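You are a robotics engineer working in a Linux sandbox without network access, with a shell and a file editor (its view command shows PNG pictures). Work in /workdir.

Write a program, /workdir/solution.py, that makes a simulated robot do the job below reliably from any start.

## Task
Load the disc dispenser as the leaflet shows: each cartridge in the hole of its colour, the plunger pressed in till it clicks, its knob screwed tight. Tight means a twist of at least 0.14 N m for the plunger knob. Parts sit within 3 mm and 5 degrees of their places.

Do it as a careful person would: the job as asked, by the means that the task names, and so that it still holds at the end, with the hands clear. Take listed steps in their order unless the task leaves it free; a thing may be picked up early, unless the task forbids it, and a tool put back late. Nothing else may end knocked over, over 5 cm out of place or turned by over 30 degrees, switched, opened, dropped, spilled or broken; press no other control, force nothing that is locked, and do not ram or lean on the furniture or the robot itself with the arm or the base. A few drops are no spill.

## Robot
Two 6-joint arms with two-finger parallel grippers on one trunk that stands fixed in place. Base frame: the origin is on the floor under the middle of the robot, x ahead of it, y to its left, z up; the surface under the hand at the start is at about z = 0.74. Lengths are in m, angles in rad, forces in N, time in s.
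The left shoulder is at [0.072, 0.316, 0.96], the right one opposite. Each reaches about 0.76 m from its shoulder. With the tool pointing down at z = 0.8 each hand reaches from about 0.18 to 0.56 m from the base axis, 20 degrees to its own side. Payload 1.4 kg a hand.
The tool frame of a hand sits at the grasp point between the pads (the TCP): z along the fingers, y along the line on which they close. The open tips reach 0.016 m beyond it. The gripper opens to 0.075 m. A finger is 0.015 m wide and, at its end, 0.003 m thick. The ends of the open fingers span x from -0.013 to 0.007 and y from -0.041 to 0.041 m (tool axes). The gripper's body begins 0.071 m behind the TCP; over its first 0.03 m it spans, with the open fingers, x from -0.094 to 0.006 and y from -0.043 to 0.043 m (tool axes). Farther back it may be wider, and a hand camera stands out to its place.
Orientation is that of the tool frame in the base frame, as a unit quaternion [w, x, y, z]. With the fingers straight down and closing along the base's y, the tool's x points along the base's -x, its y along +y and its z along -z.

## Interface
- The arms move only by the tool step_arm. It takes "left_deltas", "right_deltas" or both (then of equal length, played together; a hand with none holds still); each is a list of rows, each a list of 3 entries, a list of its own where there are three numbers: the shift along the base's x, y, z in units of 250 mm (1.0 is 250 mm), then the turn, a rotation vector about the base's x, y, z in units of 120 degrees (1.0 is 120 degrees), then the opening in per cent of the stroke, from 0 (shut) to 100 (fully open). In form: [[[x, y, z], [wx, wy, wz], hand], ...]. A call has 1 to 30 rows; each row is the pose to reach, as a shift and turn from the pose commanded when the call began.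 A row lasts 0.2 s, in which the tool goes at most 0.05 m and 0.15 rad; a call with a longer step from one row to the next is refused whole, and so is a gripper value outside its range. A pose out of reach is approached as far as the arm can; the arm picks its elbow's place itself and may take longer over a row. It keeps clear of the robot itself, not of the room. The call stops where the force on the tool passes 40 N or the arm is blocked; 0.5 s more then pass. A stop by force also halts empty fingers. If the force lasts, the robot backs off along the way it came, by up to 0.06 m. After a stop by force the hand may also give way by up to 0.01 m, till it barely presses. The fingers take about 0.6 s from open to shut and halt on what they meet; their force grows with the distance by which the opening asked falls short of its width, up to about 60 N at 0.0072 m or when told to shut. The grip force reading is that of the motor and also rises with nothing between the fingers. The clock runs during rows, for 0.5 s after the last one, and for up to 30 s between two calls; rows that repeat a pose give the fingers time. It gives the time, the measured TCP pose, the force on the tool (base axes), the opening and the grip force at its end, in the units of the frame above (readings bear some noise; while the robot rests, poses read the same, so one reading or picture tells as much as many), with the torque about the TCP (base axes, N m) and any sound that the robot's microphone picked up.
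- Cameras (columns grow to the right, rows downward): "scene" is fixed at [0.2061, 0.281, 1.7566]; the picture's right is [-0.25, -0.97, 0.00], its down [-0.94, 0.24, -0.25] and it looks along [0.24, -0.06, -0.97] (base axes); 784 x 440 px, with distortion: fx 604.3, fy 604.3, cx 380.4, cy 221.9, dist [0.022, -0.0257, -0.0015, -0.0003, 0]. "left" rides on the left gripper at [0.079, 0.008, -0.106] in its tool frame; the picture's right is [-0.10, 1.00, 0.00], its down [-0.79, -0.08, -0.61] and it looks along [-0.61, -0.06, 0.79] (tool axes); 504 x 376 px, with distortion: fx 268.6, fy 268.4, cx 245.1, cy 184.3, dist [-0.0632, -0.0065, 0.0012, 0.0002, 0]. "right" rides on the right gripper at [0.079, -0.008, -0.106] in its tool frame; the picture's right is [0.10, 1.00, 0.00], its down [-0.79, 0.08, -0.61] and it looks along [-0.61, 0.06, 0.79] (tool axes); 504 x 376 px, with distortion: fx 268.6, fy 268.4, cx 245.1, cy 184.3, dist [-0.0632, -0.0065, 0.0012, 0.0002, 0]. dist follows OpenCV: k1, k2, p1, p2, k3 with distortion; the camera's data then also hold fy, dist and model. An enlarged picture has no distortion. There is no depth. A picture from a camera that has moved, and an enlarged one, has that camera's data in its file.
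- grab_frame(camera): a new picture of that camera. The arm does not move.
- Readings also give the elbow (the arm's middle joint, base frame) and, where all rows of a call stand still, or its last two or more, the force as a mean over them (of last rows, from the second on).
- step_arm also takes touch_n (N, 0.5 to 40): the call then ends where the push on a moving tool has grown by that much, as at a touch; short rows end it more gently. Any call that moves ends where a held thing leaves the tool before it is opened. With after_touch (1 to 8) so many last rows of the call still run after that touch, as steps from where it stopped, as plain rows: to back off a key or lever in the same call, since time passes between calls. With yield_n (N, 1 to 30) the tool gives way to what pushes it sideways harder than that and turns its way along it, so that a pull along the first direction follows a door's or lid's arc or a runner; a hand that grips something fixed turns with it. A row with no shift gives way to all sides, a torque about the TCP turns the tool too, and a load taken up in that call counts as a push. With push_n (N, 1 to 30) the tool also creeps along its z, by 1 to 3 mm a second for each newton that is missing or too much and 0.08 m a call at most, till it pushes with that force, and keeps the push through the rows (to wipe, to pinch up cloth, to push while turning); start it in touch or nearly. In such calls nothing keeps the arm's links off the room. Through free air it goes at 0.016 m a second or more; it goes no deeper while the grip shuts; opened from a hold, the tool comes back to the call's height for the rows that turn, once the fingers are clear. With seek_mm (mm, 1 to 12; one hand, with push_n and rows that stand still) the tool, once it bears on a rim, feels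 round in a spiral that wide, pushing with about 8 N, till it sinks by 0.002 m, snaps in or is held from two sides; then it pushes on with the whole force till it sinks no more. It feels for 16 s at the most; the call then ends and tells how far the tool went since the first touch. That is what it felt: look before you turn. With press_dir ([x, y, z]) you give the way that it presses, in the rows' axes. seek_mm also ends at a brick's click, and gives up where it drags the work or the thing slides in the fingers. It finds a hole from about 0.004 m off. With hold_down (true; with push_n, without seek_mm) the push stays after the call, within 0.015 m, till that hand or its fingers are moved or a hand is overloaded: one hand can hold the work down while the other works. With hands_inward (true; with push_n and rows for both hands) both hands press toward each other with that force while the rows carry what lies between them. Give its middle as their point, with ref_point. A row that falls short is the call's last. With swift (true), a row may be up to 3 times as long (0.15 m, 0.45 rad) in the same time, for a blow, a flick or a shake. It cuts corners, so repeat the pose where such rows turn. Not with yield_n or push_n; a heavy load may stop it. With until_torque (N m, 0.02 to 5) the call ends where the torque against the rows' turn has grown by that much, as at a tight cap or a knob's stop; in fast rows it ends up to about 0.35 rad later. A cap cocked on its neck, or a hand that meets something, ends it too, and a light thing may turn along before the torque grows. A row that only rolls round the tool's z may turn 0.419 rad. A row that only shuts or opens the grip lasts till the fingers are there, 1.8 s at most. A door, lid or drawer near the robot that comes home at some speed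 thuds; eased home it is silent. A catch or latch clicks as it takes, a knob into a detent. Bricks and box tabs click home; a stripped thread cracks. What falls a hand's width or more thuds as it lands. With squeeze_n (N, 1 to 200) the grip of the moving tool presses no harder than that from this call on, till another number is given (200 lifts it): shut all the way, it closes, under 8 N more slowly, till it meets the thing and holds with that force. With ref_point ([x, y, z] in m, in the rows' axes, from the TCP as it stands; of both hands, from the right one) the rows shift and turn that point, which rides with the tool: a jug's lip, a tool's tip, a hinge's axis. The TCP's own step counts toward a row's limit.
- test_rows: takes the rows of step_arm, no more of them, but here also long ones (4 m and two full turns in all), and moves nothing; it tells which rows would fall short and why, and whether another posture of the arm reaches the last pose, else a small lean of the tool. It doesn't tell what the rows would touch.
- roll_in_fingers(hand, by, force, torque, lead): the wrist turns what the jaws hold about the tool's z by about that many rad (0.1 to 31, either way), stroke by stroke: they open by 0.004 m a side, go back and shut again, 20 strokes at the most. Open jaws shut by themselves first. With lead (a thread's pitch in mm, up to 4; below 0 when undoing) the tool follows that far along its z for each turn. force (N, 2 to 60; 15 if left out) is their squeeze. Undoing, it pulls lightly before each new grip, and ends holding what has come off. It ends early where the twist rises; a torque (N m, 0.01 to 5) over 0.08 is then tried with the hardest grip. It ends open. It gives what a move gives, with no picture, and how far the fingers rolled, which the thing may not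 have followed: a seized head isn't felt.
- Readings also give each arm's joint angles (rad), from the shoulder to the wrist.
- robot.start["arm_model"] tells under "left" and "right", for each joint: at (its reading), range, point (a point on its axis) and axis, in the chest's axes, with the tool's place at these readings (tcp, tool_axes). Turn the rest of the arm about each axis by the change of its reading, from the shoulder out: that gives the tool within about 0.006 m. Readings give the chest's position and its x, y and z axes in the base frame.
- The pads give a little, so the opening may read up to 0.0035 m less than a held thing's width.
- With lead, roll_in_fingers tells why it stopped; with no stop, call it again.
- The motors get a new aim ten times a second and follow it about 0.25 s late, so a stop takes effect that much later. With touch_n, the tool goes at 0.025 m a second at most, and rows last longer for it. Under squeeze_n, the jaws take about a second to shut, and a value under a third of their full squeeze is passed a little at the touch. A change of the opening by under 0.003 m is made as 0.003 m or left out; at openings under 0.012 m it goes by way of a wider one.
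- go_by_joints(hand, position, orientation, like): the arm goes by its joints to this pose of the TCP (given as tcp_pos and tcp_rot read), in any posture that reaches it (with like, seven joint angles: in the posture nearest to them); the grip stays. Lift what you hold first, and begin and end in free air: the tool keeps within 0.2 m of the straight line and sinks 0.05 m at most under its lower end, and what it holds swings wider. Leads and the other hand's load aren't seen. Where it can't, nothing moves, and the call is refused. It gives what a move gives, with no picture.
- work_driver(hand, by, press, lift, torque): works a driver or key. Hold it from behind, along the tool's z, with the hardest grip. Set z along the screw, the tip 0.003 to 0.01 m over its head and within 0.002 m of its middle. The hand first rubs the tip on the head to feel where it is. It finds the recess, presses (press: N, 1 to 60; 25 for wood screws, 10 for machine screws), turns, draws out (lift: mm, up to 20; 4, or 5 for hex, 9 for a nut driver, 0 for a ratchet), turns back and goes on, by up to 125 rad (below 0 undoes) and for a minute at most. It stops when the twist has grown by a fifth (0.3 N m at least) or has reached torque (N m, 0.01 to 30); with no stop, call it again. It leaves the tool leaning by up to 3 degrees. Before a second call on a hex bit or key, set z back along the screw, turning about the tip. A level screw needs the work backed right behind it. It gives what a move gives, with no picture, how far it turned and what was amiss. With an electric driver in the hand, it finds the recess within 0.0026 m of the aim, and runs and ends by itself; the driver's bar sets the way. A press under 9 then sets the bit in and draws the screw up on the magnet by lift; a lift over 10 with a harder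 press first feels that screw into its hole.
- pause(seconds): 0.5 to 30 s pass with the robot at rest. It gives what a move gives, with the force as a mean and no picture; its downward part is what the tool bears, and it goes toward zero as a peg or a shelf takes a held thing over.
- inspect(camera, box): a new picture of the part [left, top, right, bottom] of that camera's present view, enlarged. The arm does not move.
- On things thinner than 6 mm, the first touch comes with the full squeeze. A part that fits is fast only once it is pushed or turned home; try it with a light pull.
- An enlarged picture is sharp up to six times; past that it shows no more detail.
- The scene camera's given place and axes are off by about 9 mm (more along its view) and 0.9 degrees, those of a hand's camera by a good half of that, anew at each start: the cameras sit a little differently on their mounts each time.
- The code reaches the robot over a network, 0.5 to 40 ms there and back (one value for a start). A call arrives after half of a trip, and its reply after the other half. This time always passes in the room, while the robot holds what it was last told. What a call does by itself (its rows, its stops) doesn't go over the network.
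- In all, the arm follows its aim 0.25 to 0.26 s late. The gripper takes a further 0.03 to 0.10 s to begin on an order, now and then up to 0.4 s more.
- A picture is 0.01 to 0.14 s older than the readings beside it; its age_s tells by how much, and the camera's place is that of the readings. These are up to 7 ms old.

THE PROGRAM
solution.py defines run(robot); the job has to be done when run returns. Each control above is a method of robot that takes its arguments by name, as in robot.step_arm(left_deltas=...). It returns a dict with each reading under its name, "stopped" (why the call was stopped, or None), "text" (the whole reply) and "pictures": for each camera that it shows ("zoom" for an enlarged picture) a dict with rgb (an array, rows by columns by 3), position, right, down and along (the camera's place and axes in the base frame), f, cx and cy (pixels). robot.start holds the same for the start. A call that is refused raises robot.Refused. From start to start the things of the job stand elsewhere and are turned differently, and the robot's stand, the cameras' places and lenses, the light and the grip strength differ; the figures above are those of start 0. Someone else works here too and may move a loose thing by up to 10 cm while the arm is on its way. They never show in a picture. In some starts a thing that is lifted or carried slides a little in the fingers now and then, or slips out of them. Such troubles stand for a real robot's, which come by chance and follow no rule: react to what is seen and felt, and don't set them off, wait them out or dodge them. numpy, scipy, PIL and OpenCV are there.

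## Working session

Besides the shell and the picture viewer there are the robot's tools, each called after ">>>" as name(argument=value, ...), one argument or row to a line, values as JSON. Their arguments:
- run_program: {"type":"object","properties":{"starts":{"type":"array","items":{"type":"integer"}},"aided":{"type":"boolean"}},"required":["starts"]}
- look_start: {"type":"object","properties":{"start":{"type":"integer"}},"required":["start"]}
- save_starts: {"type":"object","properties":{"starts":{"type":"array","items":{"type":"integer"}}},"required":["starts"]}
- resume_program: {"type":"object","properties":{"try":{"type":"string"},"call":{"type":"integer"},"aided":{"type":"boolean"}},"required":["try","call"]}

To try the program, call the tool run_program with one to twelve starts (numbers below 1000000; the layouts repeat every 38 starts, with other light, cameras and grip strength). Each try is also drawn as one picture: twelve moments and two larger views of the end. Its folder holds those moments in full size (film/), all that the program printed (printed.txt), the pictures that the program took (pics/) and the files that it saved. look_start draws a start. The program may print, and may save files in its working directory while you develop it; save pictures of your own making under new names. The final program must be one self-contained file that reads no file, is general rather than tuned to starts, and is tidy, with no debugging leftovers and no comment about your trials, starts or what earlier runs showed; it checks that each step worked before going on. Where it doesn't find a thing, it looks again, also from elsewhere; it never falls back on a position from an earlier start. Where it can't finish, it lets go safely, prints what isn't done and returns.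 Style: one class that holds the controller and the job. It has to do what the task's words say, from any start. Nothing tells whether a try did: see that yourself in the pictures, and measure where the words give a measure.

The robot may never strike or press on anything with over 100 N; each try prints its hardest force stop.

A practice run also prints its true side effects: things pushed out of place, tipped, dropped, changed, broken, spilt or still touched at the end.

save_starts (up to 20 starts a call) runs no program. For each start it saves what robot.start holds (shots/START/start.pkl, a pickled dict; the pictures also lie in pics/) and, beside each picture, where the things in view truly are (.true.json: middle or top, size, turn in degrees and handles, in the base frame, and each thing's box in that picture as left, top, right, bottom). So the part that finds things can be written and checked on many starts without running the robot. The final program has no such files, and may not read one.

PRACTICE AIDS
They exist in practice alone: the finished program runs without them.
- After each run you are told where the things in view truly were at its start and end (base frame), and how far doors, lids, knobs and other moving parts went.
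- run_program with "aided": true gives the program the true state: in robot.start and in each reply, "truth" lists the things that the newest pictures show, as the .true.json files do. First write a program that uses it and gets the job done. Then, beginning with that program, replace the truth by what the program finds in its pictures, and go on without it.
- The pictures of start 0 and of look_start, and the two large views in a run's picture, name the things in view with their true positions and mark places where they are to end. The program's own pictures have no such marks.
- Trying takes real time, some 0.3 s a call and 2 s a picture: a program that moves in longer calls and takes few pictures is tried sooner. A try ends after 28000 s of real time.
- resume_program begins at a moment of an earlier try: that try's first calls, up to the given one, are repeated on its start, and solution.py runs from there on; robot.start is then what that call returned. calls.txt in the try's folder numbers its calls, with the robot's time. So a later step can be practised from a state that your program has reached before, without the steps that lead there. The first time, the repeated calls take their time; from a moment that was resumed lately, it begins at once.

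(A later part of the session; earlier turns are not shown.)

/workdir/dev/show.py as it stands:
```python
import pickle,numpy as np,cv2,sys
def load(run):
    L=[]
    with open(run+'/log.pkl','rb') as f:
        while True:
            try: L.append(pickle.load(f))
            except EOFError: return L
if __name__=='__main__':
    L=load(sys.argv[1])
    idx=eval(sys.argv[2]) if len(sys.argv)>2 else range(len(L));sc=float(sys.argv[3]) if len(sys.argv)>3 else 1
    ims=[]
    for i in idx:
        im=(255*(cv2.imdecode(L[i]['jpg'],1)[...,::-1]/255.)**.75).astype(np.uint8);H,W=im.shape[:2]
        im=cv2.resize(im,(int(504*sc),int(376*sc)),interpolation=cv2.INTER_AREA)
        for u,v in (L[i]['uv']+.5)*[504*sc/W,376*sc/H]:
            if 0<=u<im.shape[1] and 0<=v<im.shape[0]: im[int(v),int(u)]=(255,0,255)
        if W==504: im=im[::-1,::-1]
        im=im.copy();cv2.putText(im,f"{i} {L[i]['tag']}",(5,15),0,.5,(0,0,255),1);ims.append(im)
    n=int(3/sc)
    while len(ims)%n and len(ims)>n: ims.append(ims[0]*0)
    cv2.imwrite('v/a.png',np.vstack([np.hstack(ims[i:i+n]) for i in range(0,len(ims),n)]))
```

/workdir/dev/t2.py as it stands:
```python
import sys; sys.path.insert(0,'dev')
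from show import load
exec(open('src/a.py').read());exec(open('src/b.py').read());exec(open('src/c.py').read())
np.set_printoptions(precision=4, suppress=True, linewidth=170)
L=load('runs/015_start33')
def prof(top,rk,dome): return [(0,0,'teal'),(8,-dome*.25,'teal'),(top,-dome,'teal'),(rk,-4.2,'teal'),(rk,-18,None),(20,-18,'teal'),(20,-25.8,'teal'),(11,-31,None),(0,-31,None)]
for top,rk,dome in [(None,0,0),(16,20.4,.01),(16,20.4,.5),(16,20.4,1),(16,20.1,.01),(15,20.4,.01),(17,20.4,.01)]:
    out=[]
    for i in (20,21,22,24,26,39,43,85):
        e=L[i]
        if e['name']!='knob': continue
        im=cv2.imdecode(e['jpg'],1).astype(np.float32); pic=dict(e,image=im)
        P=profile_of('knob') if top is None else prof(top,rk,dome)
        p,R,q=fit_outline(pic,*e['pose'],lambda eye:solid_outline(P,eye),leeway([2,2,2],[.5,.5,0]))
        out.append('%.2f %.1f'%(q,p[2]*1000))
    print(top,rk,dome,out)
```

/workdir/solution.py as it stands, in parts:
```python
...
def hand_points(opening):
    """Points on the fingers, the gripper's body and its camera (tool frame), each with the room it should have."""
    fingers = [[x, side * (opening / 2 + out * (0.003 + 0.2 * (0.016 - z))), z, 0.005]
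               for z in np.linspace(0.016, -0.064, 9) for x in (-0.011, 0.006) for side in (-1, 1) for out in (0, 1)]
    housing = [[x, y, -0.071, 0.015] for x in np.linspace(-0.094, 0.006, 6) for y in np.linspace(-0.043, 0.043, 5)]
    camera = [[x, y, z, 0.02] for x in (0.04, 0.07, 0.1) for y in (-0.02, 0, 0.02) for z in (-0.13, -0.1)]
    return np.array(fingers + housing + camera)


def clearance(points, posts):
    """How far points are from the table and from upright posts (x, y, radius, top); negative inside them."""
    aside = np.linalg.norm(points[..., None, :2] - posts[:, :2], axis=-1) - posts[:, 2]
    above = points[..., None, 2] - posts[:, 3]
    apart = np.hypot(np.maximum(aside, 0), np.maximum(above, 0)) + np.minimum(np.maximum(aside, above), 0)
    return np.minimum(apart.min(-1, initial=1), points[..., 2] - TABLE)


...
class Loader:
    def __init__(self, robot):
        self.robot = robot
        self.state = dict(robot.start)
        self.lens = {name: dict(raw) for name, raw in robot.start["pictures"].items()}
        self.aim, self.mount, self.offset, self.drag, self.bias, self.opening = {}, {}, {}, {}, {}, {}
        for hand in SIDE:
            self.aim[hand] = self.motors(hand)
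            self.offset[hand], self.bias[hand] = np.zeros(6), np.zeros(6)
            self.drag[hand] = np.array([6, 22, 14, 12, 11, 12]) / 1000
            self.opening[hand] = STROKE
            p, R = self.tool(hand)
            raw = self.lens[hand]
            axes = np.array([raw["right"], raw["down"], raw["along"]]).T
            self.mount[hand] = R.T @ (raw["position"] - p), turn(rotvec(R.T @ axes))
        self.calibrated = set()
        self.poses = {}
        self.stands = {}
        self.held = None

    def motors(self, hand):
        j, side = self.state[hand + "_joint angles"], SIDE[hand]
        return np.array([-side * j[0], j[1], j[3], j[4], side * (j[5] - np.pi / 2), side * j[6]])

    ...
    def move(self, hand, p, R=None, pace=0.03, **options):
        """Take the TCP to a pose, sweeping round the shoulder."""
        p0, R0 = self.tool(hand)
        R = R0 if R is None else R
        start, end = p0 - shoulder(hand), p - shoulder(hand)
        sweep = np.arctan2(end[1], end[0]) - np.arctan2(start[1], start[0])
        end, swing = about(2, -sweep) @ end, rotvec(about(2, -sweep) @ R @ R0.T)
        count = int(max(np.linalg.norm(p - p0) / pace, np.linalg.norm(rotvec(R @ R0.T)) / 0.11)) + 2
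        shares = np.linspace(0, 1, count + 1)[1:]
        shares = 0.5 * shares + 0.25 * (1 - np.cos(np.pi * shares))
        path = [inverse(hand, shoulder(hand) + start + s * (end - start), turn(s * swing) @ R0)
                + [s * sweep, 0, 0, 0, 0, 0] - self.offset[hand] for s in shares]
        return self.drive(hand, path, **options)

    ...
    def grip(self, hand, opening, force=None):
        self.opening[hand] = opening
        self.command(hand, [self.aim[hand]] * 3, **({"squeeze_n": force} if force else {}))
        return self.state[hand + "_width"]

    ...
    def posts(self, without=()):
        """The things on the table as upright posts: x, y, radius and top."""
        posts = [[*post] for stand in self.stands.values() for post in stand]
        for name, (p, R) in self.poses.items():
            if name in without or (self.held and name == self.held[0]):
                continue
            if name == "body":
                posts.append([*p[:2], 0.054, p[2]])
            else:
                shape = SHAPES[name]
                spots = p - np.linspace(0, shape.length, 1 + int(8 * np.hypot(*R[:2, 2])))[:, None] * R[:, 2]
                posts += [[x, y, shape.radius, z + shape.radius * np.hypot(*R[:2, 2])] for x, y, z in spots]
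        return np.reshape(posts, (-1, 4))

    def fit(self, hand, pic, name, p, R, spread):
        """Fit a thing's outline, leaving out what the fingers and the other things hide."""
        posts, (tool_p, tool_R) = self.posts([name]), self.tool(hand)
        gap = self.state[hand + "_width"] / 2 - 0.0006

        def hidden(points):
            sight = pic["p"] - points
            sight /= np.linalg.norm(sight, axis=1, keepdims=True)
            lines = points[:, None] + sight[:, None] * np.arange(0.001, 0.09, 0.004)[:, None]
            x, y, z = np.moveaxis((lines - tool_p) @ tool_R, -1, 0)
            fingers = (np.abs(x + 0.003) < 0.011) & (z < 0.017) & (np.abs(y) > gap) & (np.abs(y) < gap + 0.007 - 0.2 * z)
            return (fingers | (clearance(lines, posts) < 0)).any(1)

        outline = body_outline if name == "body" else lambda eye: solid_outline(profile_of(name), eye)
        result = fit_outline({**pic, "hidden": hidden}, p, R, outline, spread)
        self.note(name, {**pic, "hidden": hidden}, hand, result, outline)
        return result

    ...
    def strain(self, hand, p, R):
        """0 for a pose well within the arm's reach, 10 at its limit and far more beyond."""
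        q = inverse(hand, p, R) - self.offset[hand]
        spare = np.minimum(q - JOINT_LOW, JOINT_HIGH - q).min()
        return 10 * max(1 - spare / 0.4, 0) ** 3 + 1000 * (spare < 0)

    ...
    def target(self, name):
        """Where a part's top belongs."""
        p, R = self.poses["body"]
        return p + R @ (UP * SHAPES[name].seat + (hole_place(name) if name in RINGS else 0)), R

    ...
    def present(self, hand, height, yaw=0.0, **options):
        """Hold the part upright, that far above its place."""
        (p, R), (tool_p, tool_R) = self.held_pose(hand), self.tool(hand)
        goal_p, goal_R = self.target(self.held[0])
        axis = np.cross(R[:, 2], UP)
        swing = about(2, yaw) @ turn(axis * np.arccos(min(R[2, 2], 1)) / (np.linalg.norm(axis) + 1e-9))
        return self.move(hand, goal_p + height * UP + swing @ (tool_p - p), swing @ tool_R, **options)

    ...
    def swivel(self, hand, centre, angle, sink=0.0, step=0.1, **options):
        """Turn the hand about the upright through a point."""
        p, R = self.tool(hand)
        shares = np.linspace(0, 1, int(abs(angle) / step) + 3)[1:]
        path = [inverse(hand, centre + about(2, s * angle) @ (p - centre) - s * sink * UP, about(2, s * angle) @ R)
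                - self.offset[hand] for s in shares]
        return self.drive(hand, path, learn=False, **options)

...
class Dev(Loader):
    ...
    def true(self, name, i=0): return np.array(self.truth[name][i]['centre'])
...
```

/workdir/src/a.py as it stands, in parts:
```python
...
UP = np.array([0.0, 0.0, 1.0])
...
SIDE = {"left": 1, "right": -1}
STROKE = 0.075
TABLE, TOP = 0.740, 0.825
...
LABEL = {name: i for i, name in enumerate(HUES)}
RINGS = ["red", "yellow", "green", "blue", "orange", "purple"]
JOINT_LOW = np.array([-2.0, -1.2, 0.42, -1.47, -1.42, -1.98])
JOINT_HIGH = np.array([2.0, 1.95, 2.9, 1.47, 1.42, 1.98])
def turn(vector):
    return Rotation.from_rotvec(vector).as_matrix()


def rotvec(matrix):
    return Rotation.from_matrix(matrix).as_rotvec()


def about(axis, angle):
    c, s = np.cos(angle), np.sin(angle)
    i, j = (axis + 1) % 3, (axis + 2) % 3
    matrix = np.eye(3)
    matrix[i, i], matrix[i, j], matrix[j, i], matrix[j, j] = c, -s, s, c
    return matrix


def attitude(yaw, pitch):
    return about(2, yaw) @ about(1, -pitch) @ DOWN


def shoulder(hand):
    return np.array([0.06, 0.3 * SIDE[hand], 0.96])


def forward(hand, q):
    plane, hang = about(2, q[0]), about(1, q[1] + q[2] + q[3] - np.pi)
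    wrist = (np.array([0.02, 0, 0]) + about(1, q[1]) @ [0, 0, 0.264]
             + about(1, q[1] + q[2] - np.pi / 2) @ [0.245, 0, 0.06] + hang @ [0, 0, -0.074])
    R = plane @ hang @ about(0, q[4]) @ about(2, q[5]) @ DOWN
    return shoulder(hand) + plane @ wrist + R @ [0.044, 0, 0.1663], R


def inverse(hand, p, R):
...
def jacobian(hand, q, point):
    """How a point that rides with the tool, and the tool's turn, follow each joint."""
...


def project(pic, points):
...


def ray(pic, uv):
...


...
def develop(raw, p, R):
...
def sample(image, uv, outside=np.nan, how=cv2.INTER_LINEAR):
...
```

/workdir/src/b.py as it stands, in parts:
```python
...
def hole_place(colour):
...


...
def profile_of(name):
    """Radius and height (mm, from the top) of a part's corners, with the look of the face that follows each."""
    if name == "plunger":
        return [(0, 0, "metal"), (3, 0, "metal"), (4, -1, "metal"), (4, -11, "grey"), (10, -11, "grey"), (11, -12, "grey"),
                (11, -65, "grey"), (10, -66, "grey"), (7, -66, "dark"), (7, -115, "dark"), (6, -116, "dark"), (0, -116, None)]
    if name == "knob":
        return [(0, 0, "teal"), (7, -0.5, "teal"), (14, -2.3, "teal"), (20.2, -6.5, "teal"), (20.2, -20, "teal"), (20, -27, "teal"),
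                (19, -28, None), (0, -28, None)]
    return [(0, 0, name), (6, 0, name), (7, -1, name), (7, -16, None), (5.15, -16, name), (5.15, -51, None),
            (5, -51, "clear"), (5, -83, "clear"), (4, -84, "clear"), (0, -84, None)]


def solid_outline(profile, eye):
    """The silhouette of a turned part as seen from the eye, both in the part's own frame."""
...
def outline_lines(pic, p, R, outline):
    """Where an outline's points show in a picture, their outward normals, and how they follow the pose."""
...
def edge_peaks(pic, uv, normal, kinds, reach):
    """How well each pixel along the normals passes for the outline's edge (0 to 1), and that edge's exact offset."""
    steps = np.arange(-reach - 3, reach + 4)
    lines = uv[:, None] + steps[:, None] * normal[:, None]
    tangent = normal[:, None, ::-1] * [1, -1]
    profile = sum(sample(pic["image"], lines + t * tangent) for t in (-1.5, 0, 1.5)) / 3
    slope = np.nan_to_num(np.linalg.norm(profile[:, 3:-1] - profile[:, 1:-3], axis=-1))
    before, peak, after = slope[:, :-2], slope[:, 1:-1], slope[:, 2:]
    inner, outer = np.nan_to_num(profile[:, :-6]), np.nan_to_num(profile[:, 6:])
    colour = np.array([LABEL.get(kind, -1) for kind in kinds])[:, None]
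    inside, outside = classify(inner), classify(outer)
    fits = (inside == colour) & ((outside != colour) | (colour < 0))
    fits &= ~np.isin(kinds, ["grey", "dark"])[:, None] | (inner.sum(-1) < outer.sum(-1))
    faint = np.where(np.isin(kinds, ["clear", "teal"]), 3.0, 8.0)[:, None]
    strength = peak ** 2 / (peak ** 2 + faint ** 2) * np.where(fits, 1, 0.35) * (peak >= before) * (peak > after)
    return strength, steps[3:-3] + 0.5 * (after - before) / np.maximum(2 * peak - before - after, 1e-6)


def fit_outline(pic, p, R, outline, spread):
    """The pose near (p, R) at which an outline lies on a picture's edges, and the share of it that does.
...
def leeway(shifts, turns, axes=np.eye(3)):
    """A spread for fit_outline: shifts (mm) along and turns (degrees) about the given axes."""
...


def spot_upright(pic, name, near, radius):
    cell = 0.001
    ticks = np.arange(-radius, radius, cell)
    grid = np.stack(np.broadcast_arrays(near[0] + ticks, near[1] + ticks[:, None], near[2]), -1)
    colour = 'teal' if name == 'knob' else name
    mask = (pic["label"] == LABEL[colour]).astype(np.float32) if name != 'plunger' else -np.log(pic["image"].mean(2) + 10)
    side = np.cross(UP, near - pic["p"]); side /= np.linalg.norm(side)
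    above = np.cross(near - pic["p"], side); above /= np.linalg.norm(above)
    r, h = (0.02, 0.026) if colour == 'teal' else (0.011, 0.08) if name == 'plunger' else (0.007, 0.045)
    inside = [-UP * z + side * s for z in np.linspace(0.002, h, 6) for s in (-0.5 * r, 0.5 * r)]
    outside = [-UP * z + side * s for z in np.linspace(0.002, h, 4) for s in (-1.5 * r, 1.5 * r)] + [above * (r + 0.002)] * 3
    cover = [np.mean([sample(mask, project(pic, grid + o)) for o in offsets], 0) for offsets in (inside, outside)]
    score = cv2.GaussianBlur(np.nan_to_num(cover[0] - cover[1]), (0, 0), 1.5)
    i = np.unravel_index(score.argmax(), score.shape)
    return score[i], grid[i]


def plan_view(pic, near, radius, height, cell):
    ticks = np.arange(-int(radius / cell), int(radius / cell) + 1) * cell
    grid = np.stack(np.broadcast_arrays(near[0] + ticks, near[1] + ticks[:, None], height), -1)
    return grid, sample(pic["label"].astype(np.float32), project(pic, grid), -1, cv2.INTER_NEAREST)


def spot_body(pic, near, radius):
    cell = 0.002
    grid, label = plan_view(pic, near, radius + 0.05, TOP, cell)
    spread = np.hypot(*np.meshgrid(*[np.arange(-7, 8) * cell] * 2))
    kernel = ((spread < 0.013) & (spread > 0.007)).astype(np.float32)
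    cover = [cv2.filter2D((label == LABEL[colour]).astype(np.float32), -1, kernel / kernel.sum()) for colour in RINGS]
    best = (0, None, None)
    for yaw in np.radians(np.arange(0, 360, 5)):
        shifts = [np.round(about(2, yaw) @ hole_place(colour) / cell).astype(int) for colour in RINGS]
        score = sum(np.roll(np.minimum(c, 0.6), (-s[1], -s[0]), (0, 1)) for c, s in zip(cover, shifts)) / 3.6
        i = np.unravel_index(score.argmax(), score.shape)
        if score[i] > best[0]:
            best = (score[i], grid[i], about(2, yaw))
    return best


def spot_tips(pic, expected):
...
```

```bash
cd /workdir; python3 - <<'E'
s=open('dev/t2.py').read()
i=s.index('def prof'); j=s.index('    out=[]')
s=s[:i]+'''def prof(rl,rk,dome,bot): return [(0,0,'teal'),(8,-dome*.25,'teal'),(15.7,-dome,'teal'),(rk,-4.1-dome,'teal'),(rk,-17.8-dome,None),(rl,-17.8-dome,'teal'),(rl,-bot-dome,'teal'),(11,-31,None),(0,-31,None)]
for top,rk,dome,bot in [(None,0,0,0),(19.5,20,.5,25.4),(19.5,20,1,25.4),(19.5,20,.5,24.5),(19.7,20.2,1,25),(19.5,20.2,1,25),(20,20.2,1,25),(20,20.2,1.5,24.5)]:
'''+s[j:].replace('prof(top,rk,dome)','prof(top,rk,dome,bot)').replace('print(top,rk,dome,','print(top,rk,dome,bot,')
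open('dev/t2.py','w').write(s)
E
python3 dev/t2.py; python3 dev/show.py runs/015_start33 "[21,22,24,26,39,43]" 1
```

```text
None 0 0 0 ['0.78 770.7', '0.53 770.8', '0.41 771.6', '0.49 810.7', '0.50 916.8', '0.60 916.5']
19.5 20 0.5 25.4 ['0.63 769.1', '0.46 769.4', '0.34 769.2', '0.44 808.7', '0.38 914.4', '0.49 915.4']
19.5 20 1 25.4 ['0.64 769.6', '0.47 769.8', '0.33 769.7', '0.38 810.9', '0.38 914.9', '0.49 915.9']
19.5 20 0.5 24.5 ['0.65 770.0', '0.44 769.7', '0.40 769.4', '0.42 809.0', '0.45 914.9', '0.51 915.1']
19.7 20.2 1 25 ['0.64 769.4', '0.44 769.4', '0.38 769.6', '0.43 809.1', '0.41 915.0', '0.50 915.3']
19.5 20.2 1 25 ['0.63 769.7', '0.45 769.5', '0.39 769.6', '0.42 809.2', '0.40 915.2', '0.47 915.3']
20 20.2 1 25 ['0.63 768.9', '0.44 769.4', '0.38 769.5', '0.44 808.8', '0.43 914.8', '0.53 915.0']
20 20.2 1.5 24.5 ['0.65 769.9', '0.43 770.0', '0.39 770.0', '0.46 809.4', '0.40 915.4', '0.50 915.5']
```

View /workdir/v/a.png

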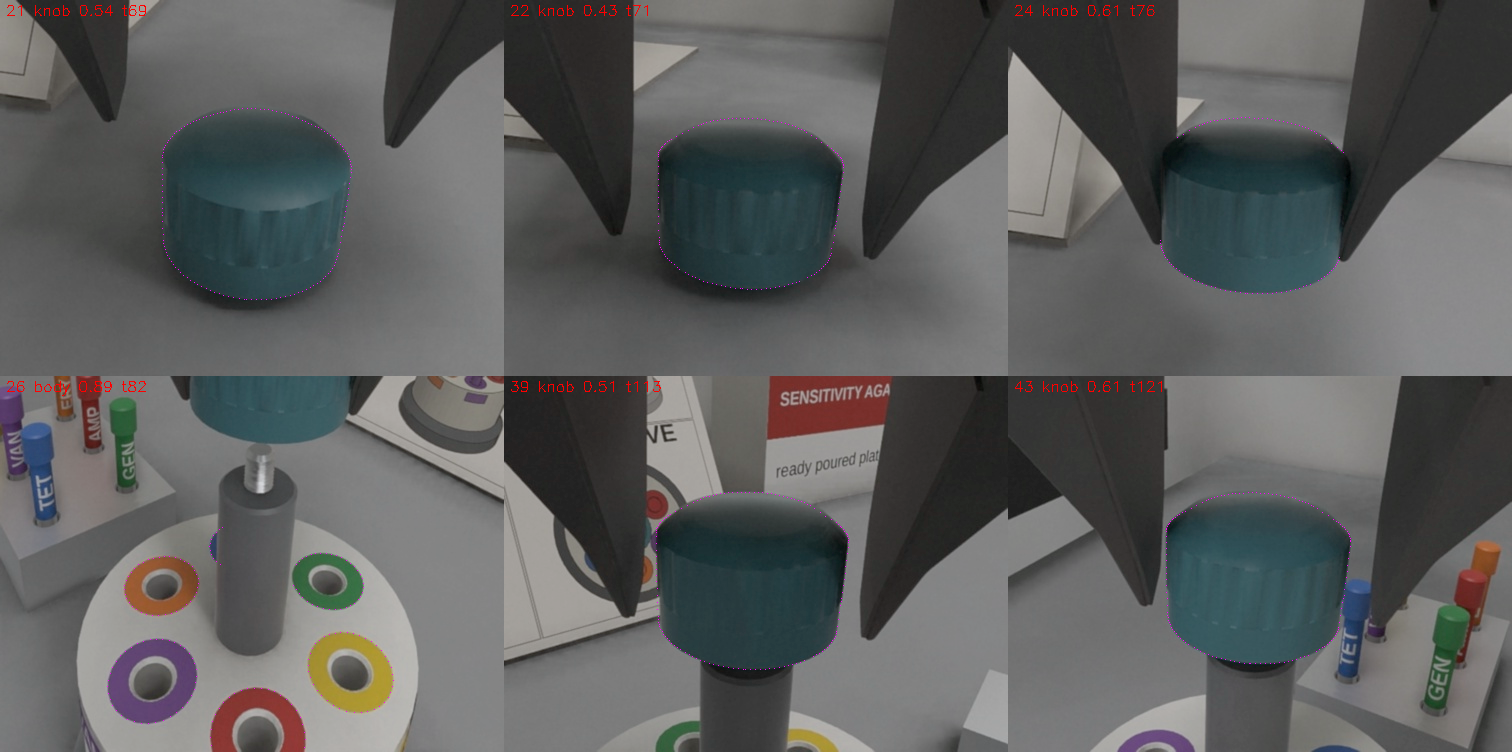

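```bash
cd /workdir; python3 - <<'E'
import re
s=open('src/b.py').read()
def rep(name,new):
    global s
    m=re.search(r'^def %s\(.*?(?=^def |^class |\Z)'%name,s,re.S|re.M); s=s[:m.start()]+new.strip()+('\n\n\n' if new.strip() else '')+s[m.end():]
s=s.replace('''[(0, 0, "teal"), (7, -0.5, "teal"), (14, -2.3, "teal"), (20.2, -6.5, "teal"), (20.2, -20, "teal"), (20, -27, "teal"),
                (19, -28, None), (0, -28, None)]''','''[(0, 0, name), (8, -0.5, name), (15, -2.2, name), (20.2, -6.4, name), (20, -27.3, name), (11, -31, name),
                (0, -31, None)]''')
s=s.replace('["clear", "teal"]','["clear", "knob"]')
s=s.replace('''    strength = peak ** 2 / (peak ** 2 + faint ** 2) * np.where(fits, 1, 0.35) * (peak >= before) * (peak > after)
''','''    alien = (inside >= 0) & (inside != colour) & (kinds != "clear")[:, None]
    strength = peak ** 2 / (peak ** 2 + faint ** 2) * np.select([fits, alien], [1, 0.1], 0.4) * (peak >= before) * (peak > after)
''')
rep('plan_view','''
def plan_grid(near, radius, height, cell):
    ticks = np.arange(-int(radius / cell), int(radius / cell) + 1) * cell
    return np.stack(np.broadcast_arrays(near[0] + ticks, near[1] + ticks[:, None], height), -1)


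def summits(score, floor, count, apart):
    """The cells of the highest separate peaks of a map."""
    score, cells = np.nan_to_num(score, nan=floor), []
    while len(cells) < count and score.max() > floor:
        row, column = np.unravel_index(score.argmax(), score.shape)
        cells.append((row, column))
        score[max(row - apart, 0):row + apart, max(column - apart, 0):column + apart] = floor
    return cells
''')
rep('spot_upright','''
def spot_upright(pic, name, near, radius, count):
    """Places for the top of an upright part at which a picture shows a patch of its colour and build."""
    shape, cell = SHAPES[name], 0.001 if radius < 0.05 else 0.002
    grid = plan_grid(near, radius, near[2], cell)
    side = np.cross(UP, grid - pic["p"])
    side *= shape.radius / np.linalg.norm(side, axis=-1, keepdims=True)
    if name == "plunger":
        likeness = -np.log(pic["image"].mean(2) + 10) - (pic["label"] >= 0)
        depths = [0.016, 0.03, 0.045, 0.06, 0.073, 0.078]
    else:
        likeness = (pic["label"] == LABEL[name]).astype(float)
        depths = np.linspace(0.002, min(shape.length - 0.008, 0.045), 5)
    likeness = cv2.GaussianBlur(likeness.astype(np.float32), (0, 0), 1)
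    left, *inside, right = [np.mean([sample(likeness, project(pic, grid - UP * z + side * s)) for z in depths], 0)
                            for s in (-1.4, -0.45, 0.45, 1.4)]
    beyond = sample(likeness, project(pic, grid + 1.4 * np.cross(side, UP) + 0.003 * UP))
    score = np.mean(inside, 0) - 0.75 * np.maximum(left, right) - 0.25 * beyond
    return [(grid[i], np.eye(3)) for i in summits(score, 0.1, count, int(0.015 / cell))]
''')
rep('spot_body','''
def spot_body(pic, near, radius, count):
    """Poses of the body at which a picture shows its six coloured rings."""
    cell = 0.002
    grid = plan_grid(near, radius + 0.05, TOP, cell)
    label = sample(pic["label"].astype(np.float32), project(pic, grid), -1, cv2.INTER_NEAREST)
    spread = np.hypot(*np.meshgrid(*[np.arange(-7, 8) * cell] * 2))
    kernel = ((spread < 0.013) & (spread > 0.007)).astype(np.float32)
    cover = [cv2.filter2D((label == LABEL[colour]).astype(np.float32), -1, kernel / kernel.sum()) for colour in RINGS]
    cover = np.minimum(cover, 0.7) / 0.7 / len(RINGS)
    best, heading = np.zeros(label.shape), np.zeros(label.shape)
    for yaw in np.radians(np.arange(0, 360, 5)):
        shifts = [np.round(about(2, yaw) @ hole_place(colour) / cell).astype(int) for colour in RINGS]
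        score = sum(np.roll(c, (-s[1], -s[0]), (0, 1)) for c, s in zip(cover, shifts))
        heading[score > best] = yaw
        best = np.maximum(best, score)
    return [(grid[i], about(2, heading[i])) for i in summits(best, 0.25, count, 25)]
''')
open('src/b.py','w').write(s.rstrip()+'\n')
s=open('src/a.py').read()
s=s.replace('"teal"','"knob"')
s=s.replace('JOINT_LOW =','''ORDER = ["green", "yellow", "red", "purple", "orange", "blue", "plunger", "knob"]
Shape = namedtuple("Shape", "length radius hold opening squeeze standing seat mouth")
SHAPES = {colour: Shape(0.084, 0.007, 0.008, 0.028, 35, 0.829, 0.029, 0.055) for colour in RINGS}
SHAPES["plunger"] = Shape(0.116, 0.011, 0.022, 0.036, 55, 0.861, 0.066, 0.050)
SHAPES["knob"] = Shape(0.031, 0.0202, 0.015, 0.056, 35, 0.771, 0.086, 0.011)
PAD = np.array([-0.002, 0.0, 0.004])
TIP = np.array([0.005, 0.0, 0.0158])
CLEAR = 0.94
STIFFNESS = np.array([80.0, 80.0, 80.0, 10.0, 10.0, 10.0])
JOINT_LOW =''')
open('src/a.py','w').write(s)
E
cat > src/c.py <<'E'


def hand_points(opening):
    """Points on the fingers, the gripper's body and its camera (tool frame), each with the room it should have."""
    fingers = [[x, side * (opening / 2 + out * (0.003 + 0.2 * back)), 0.016 - back, 0.005]
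               for back in np.linspace(0, 0.08, 11) for x in np.linspace(-0.007 - back, 0.006, 2 + int(back / 0.012))
               for side in (-1, 1) for out in (0, 1)]
    housing = [[x, y, -0.071, 0.015] for x in np.linspace(-0.094, 0.006, 6) for y in np.linspace(-0.043, 0.043, 5)]
    camera = [[x, y, z, 0.025] for x in (0.04, 0.07, 0.1) for y in (-0.02, 0, 0.02) for z in (-0.13, -0.1)]
    return np.array(fingers + housing + camera)


def clearance(points, posts):
    """How far points are from the table and from upright posts (x, y, radius, top); negative inside them."""
    aside = np.linalg.norm(points[..., None, :2] - posts[:, :2], axis=-1) - posts[:, 2]
    above = points[..., None, 2] - posts[:, 3]
    apart = np.hypot(np.maximum(aside, 0), np.maximum(above, 0)) + np.minimum(np.maximum(aside, above), 0)
    return np.minimum(apart.min(-1, initial=1), points[..., 2] - TABLE)


def grasp_pose(name, p, R, tool_R):
    return p - R[:, 2] * SHAPES[name].hold - tool_R @ PAD, tool_R


def bearing(hand, point):
    line = point - shoulder(hand)
    return np.arctan2(line[1], line[0])


class Loader:
    def __init__(self, robot):
        self.robot = robot
        self.state = dict(robot.start)
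        self.lens = {name: dict(raw) for name, raw in robot.start["pictures"].items()}
        self.aim, self.mount, self.offset, self.drag, self.bias, self.opening = {}, {}, {}, {}, {}, {}
        for hand in SIDE:
            self.aim[hand] = self.motors(hand)
            self.offset[hand], self.bias[hand] = np.zeros(6), np.zeros(6)
            self.drag[hand] = np.array([6, 22, 14, 12, 11, 12]) / 1000
            self.opening[hand] = STROKE
            p, R = self.tool(hand)
            raw = self.lens[hand]
            axes = np.array([raw["right"], raw["down"], raw["along"]]).T
            self.mount[hand] = R.T @ (raw["position"] - p), turn(rotvec(R.T @ axes))
        self.calibrated, self.parked = set(), set()
        self.poses, self.stands, self.placed = {}, {}, []
        self.hand, self.held, self.heard = "left", None, ""

    # Moving an arm

    def motors(self, hand):
        j, side = self.state[hand + "_joint angles"], SIDE[hand]
        return np.array([-side * j[0], j[1], j[3], j[4], side * (j[5] - np.pi / 2), side * j[6]])

    def tool(self, hand=None):
        hand = hand or self.hand
        return forward(hand, self.motors(hand) + self.offset[hand])

    def width(self):
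        return self.state[self.hand + "_width"]

    def command(self, aims, **options):
        hand, rows = self.hand, []
        self.parked.discard(hand)
        for aim in aims:
            last = rows[-1] if rows else self.aim[hand]
            (p0, R0), (p1, R1) = forward(hand, last), forward(hand, aim)
            count = int(max(np.linalg.norm(p1 - p0) / 0.045, np.linalg.norm(rotvec(R1 @ R0.T)) / 0.135)) + 1
            rows += list(np.linspace(last, aim, count + 1)[1:])
        for chunk in np.array_split(rows, (len(rows) + 29) // 30):
            p0, R0 = forward(hand, self.aim[hand])
            deltas = [[((p - p0) / 0.25).tolist(), (rotvec(R @ R0.T) / np.radians(120)).tolist(),
                       float(100 * self.opening[hand] / STROKE)] for p, R in (forward(hand, q) for q in chunk)]
            reply = self.robot.step_arm(**{hand + "_deltas": deltas}, **options)
            self.state.update(reply)
            self.heard += reply.get("heard") or ""
            self.aim[hand] = chunk[-1]
            if reply["stopped"]:
                self.aim[hand] = self.motors(hand)
                return False
        return True

    def drive(self, path, learn=True, push=0, **options):
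        hand = self.hand
        path = np.vstack([self.motors(hand), path])
        lead = np.clip(np.diff(path, axis=0) * (len(path) - 1) / 0.002, -1, 1)
        centres = path + self.bias[hand]
        if push:
            centres -= [push * jacobian(hand, q, forward(hand, q)[0])[2] / STIFFNESS for q in path + self.offset[hand]]
        aims = centres[1:] + lead * self.drag[hand]
        first = centres[0] + 0.8 * lead[0] * self.drag[hand]
        rest = centres[-1] + 0.4 * lead[-1] * self.drag[hand]
        if not self.command([first, *aims, aims[-1], aims[-1], rest], **options):
            return False
        if learn:
            short = np.clip(path[-1] - self.motors(hand), -0.01, 0.01) * (np.abs(lead[-1]) == 1)
            self.bias[hand] += 0.2 * short
            self.drag[hand] = np.clip(self.drag[hand] + 0.2 * short * lead[-1], 0.002, 0.045)
        return True

    def move(self, p, R=None, pace=0.03, **options):
        """Take the TCP to a pose, sweeping round the shoulder."""
        hand, (p0, R0) = self.hand, self.tool()
        R = R0 if R is None else R
        sweep = bearing(hand, p) - bearing(hand, p0)
        end, swing = shoulder(hand) + about(2, -sweep) @ (p - shoulder(hand)), rotvec(about(2, -sweep) @ R @ R0.T)
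        count = int(max(np.linalg.norm(p - p0) / pace, np.linalg.norm(rotvec(R @ R0.T)) / 0.11)) + 2
        shares = np.linspace(0, 1, count + 1)[1:]
        shares = 0.5 * shares + 0.25 * (1 - np.cos(np.pi * shares))
        path = [inverse(hand, p0 + s * (end - p0), turn(s * swing) @ R0) + [s * sweep, 0, 0, 0, 0, 0] for s in shares]
        return self.drive(path - self.offset[hand], **options)

    def swivel(self, centre, angle, sink=0.0, step=0.12, **options):
        """Turn the hand about the upright through a point."""
        p, R = self.tool()
        shares = np.linspace(0, 1, int(abs(angle) / step) + 3)[1:]
        path = [inverse(self.hand, centre + about(2, s * angle) @ (p - centre) - s * sink * UP, about(2, s * angle) @ R)
                for s in shares]
        return self.drive(path - self.offset[self.hand], learn=False, **options)

    def nudge(self, change, **options):
        return self.drive([self.motors(self.hand) + change], **options)

    def press(self, force):
        return self.nudge(np.zeros(6), learn=False, push=force)

    def rise(self, height=CLEAR, **options):
        p = self.tool()[0]
        return p[2] > height - 0.008 or self.move(np.r_[p[:2], height], **options)

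    def grip(self, opening, force=None):
        self.opening[self.hand] = opening
        self.command([self.aim[self.hand]] * 3, **({"squeeze_n": force} if force else {}))

    def park(self):
        if self.hand not in self.parked:
            self.rise()
            self.move(np.array([0.24, 0.46 * SIDE[self.hand], 0.99]), attitude(0, 0))
            self.parked.add(self.hand)

    def use(self, hand):
        if hand != self.hand:
            self.park()
            self.hand = hand

    # Seeing

    def camera(self, name):
        raw = self.lens[name]
        if name in SIDE:
            p, R = self.tool(name)
            p, R = p + R @ self.mount[name][0], R @ self.mount[name][1]
        else:
            p, R = raw["position"], np.array([raw["right"], raw["down"], raw["along"]]).T
        return {"p": p, "R": R, "f": raw["f"], "centre": np.array([raw["cx"], raw["cy"]])}

    def look(self, points, margin, name=None):
        name = name or self.hand
        camera = self.camera(name)
        points = np.atleast_2d(points)
        uv = project(camera, points)
        pad = margin * camera["f"] / np.maximum((points - camera["p"]) @ camera["R"][:, 2:], 0.05)
        size = np.array(self.lens[name]["rgb"].shape[1::-1])
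        low = np.clip((uv - pad).min(0), 0, size - 40)
        high = np.clip((uv + pad).max(0), low + 40, size)
        raw = self.robot.inspect(camera=name, box=[int(v) for v in (*low, *high)])["pictures"]["zoom"]
        return develop(raw, camera["p"], camera["R"])

    def target(self, name):
        """Where a part's top belongs."""
        p, R = self.poses["body"]
        return p + R @ (UP * SHAPES[name].seat + (hole_place(name) if name in RINGS else 0)), R

    def posts(self, without):
        """The things on the table as upright posts: x, y, radius and top."""
        posts = list(self.stands.values())
        for name, pose in self.poses.items():
            p, R = self.target(name) if name in self.placed else pose
            if name == without or (self.held and name == self.held[0]):
                continue
            if name == "body":
                posts.append([*p[:2], 0.054, p[2]])
            elif name == "plunger" and R[2, 2] > 0.9:
                posts += [[*p[:2], 0.004, p[2]], [*p[:2], 0.011, p[2] - 0.011]]
            else:
                shape, slant = SHAPES[name], np.hypot(*R[:2, 2])
                spots = p - np.linspace(0, shape.length, 1 + int(8 * slant))[:, None] * R[:, 2]
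                posts += [[x, y, shape.radius, z + shape.radius * slant] for x, y, z in spots]
        return np.reshape(posts, (-1, 4))

    def fit(self, pic, name, p, R, spread):
        """Fit a thing's outline, leaving out what the fingers and the other things hide."""
        posts, (tool_p, tool_R), gap = self.posts(name), self.tool(), self.width() / 2 - 0.0006

        def hidden(points):
            sight = pic["p"] - points
            sight /= np.linalg.norm(sight, axis=1, keepdims=True)
            lines = points[:, None] + sight[:, None] * np.arange(0.001, 0.09, 0.004)[:, None]
            x, y, z = np.moveaxis((lines - tool_p) @ tool_R, -1, 0)
            fingers = (x < 0.008) & (x > z - 0.026) & (z < 0.017) & (np.abs(y) > gap) & (np.abs(y) < gap + 0.007 - 0.2 * z)
            return (fingers | (clearance(lines, posts) < 0)).any(1)

        outline = body_outline if name == "body" else lambda eye: solid_outline(profile_of(name), eye)
        result = fit_outline({**pic, "hidden": hidden}, p, R, outline, spread)
        self.note(name, {**pic, "hidden": hidden}, result, outline)
        return result

    def see_tips(self):
        p, R = self.tool()
        gap = np.array([0, self.width() + 0.0031, 0])
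        tips = np.array([TIP - gap / 2, TIP + gap / 2])
        pic = self.look(p + tips @ R.T, 0.02)
        seen = spot_tips(pic, project(pic, p + tips @ R.T))
        if seen is None:
            return None
        rays = ray(pic, seen) @ R
        rays *= np.linalg.lstsq(np.c_[-rays[0], rays[1]], gap, rcond=None)[0][:, None]
        return (tips - rays).mean(0) if np.linalg.norm(rays[1] - rays[0] - gap) < 0.002 else None

    def see_body(self, radius=0.015, near=None):
        near = self.poses["body"][0] if near is None else near
        pic = self.look(near, 0.045 + radius)
        spread = leeway([4, 4, 3], [1, 1, 2]) if self.hand in self.calibrated else leeway([6, 6, 12], [4, 4, 3])
        for p, R in spot_body(pic, near, radius, 2):
            p, R, share = self.fit(pic, "body", p, R, spread)
            if share > 0.4:
                self.poses["body"] = p, R
                return True
        return False

    def see_part(self, name, radius=0.0, pose=None, least=0.3):
        p, R = pose or self.poses[name]
        pic = self.look([p, p - R[:, 2] * SHAPES[name].length], SHAPES[name].radius + 0.008 + radius)
        for p, R in spot_upright(pic, name, p, radius, 2) if radius else [(p, R)]:
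            p, R, share = self.fit(pic, name, p, R, leeway([2.5, 2.5, 2], [1, 1, 0]))
            if share > least:
                self.poses[name] = p, R
                return True
        return False

    def held_pose(self):
        p, R = self.tool()
        return p + R @ self.held[1], R @ self.held[2]

    def take_hold(self, name):
        (p, R), (tool_p, tool_R) = self.poses[name], self.tool()
        self.held = name, tool_R.T @ (p - tool_p) * [1, 0, 1], tool_R.T @ R

    def see_held(self):
        name, (p, R), (tool_p, tool_R) = self.held[0], self.held_pose(), self.tool()
        if self.width() < 1.2 * SHAPES[name].radius:
            raise RuntimeError(f"the {name} part is not in the fingers")
        pic = self.look([p, p - R[:, 2] * SHAPES[name].length], SHAPES[name].radius + 0.01)
        fits = [self.fit(pic, name, p, R, leeway([wide, 0.5, wide], [0.5, wide, 0], tool_R)) for wide in (1, 5)]
        p, R, share = fits[fits[1][2] > fits[0][2] + 0.05]
        if share < 0.25:
            raise RuntimeError(f"the {name} part is not seen in the fingers")
        self.held = name, tool_R.T @ (p - tool_p), tool_R.T @ R

    # Finding things

    def view(self, point, swing=0.0, pitch=0.45, away=0.22, height=CLEAR):
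        """Bring the hand's camera to look at a point, from as near that direction as the arm allows."""
        for ease in np.arange(0, 1.01, 0.05):
            R = attitude(bearing(self.hand, point) + swing * (1 - ease), pitch + ease * (0.9 - pitch))
            sight = R @ [-0.35, 0, 0.94]
            p = point - sight * max(away, 0.15 / -sight[2]) - R @ self.mount[self.hand][0]
            p[2] = max(p[2], height)
            if self.strain(self.hand, p, R) < 10:
                self.rise(height)
                return self.move(p, R)
        return False

    def nearer_hand(self, point):
        return min(SIDE, key=lambda hand: np.linalg.norm(point - shoulder(hand)) - 0.08 * (hand == self.hand))

    def find_body(self):
        """Find the body anywhere on the table: by the hand's camera as it stands, by the scene camera, by looking round."""
        if "body" in self.poses and self.see_body(0.12):
            return
        middle, height = np.array([0.48, 0, TOP]), self.tool()[0][2] if self.held else CLEAR
        leads = [p for p, _ in spot_body(self.look(middle, 0.5, "scene"), middle, 0.45, 3)]
        for point in leads + [np.array([x, y, TOP]) for x, y in LOOKOUTS]:
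            if not self.held:
                self.use(self.nearer_hand(point))
            if self.view(point, away=0.28, height=height) and self.see_body(0.14, point):
                return
        raise RuntimeError("the dispenser body was not found")

    def search(self, names):
        """Look for parts round where they were last seen, then all over the table."""
        missing = list(names)
        leads = [self.poses[name][0][:2] for name in names[:1] if name in self.poses]
        for name in names:
            self.poses.pop(name, None)
            self.stands.pop(name, None)
        lookouts = sorted(LOOKOUTS[:4], key=lambda xy: -xy[1] * SIDE[self.hand]) + LOOKOUTS[4:]
        for swing in (0, 0.8, -0.8):
            for x, y in leads + lookouts:
                point = np.array([x, y, 0.78])
                self.use(self.nearer_hand(point))
                self.opening[self.hand] = STROKE
                if not self.view(point, swing, away=0.33):
                    continue
                pic = self.look(point, 0.3)
                self.wide(pic)
                for name in list(missing):
                    for pose in spot_upright(pic, name, np.array([x, y, SHAPES[name].standing]), 0.22, 3):
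                        if self.see_part(name, 0.012, pose, 0.5):
                            missing.remove(name)
                            if name != "knob":
                                self.stands[name] = [*self.poses[name][0][:2], 0.028, 0.775]
                            break
                if names[0] not in missing and (len(names) < len(ORDER) or not missing):
                    return
            if names[0] not in missing:
                return
        raise RuntimeError(f"the {names[0]} part was not found")

    def fit_arm(self, sightings):
        hand, (mount_p, mount_R) = self.hand, self.mount[self.hand]

        def mount(x):
            return TIP + x[6:9] + turn(x[9:]) @ (mount_p - TIP), turn(x[9:]) @ mount_R

        def bodies(x):
            camera_p, camera_R = mount(x)
            for q, p, R in sightings:
                tool_p, tool_R = forward(hand, q + x[:6])
                yield tool_p + tool_R @ (camera_p + camera_R @ p), tool_R @ camera_R @ R

        def misses(x):
            found = list(bodies(x))
            level = [[(p[2] - TOP) / 0.001, *(R[:2, 2] / 0.003)] for p, R in found]
            still = [[*((p1 - p0)[:2] / 0.0015), rotvec(R1 @ R0.T)[2] / 0.005]
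                     for (p0, R0), (p1, R1) in zip(found, found[1:])]
            return np.r_[np.ravel(level), np.ravel(still), x[:6] / 0.03, x[6:9] / 0.0005, x[9:] / 0.007]

        result = least_squares(misses, np.zeros(12), loss="soft_l1", x_scale=0.01)
        result = least_squares(misses, result.x, loss="cauchy", f_scale=2, x_scale=0.01)
        self.say('cal', hand, len(sightings), np.degrees(result.x[:6]).round(1), (result.x[6:9] * 1000).round(1), np.degrees(result.x[9:]).round(2), 'res', np.abs(result.fun[:-12]).max().round(1), np.std(result.fun[:-12]).round(2))
        self.offset[hand], self.mount[hand] = result.x[:6], mount(result.x)
        self.poses["body"] = list(bodies(result.x))[-1]
        self.calibrated.add(hand)

    def calibrate(self):
        sightings, mounts = [], []
        views = [(0.9, 0.5), (0.45, 0.15), (0, 0.7), (-0.45, 0.15), (-0.9, 0.5), (0, 0.3), (0.7, 0.7), (-0.7, 0.7)]
        for swing, pitch in views:
            near = np.r_[self.poses["body"][0][:2], TOP]
            if not self.view(near, swing, pitch):
                continue
            if self.see_body(0.05, near) or self.see_body(0.13, near):
                camera, (p, R) = self.camera(self.hand), self.poses["body"]
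                sightings.append((self.motors(self.hand), camera["R"].T @ (p - camera["p"]), camera["R"].T @ R))
            mounts += [mount for mount in [self.see_tips()] if mount is not None]
            if len(sightings) >= 5 and len(mounts) >= 2:
                break
        if len(sightings) < 3 or not mounts:
            raise RuntimeError(f"the {self.hand} arm could not be calibrated")
        self.mount[self.hand] = np.median(mounts, 0), self.mount[self.hand][1]
        self.fit_arm(sightings)

    # Planning

    def strain(self, hand, p, R):
        """0 for a pose well within the arm's reach, 10 at its limit and far more beyond."""
        q = inverse(hand, p, R) - self.offset[hand]
        spare = np.minimum(q - JOINT_LOW, JOINT_HIGH - q).min()
        return 10 * max(1 - spare / 0.4, 0) ** 3 + 1000 * (spare < 0)

    def best_grasp(self, hand, name, p, R, pitch):
        """The cheapest way round to hold a part at a pose and to lift it from there: its cost and the tool's attitude."""
        points, posts, lift = hand_points(SHAPES[name].opening), self.posts(name), self.carry_lift(name, p)
        best = 1e4, 0, None
        for swing in np.radians(np.arange(-100, 101, 10)):
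            tool_p, tool_R = grasp_pose(name, p, R, attitude(bearing(hand, p) + swing, pitch))
            cost = swing ** 2 + max(self.strain(hand, tool_p + z * UP, tool_R) for z in (0, lift))
            if cost < min(best[0], 1000):
                tight = (1 - clearance(tool_p + points[:, :3] @ tool_R.T, posts) / points[:, 3]).max()
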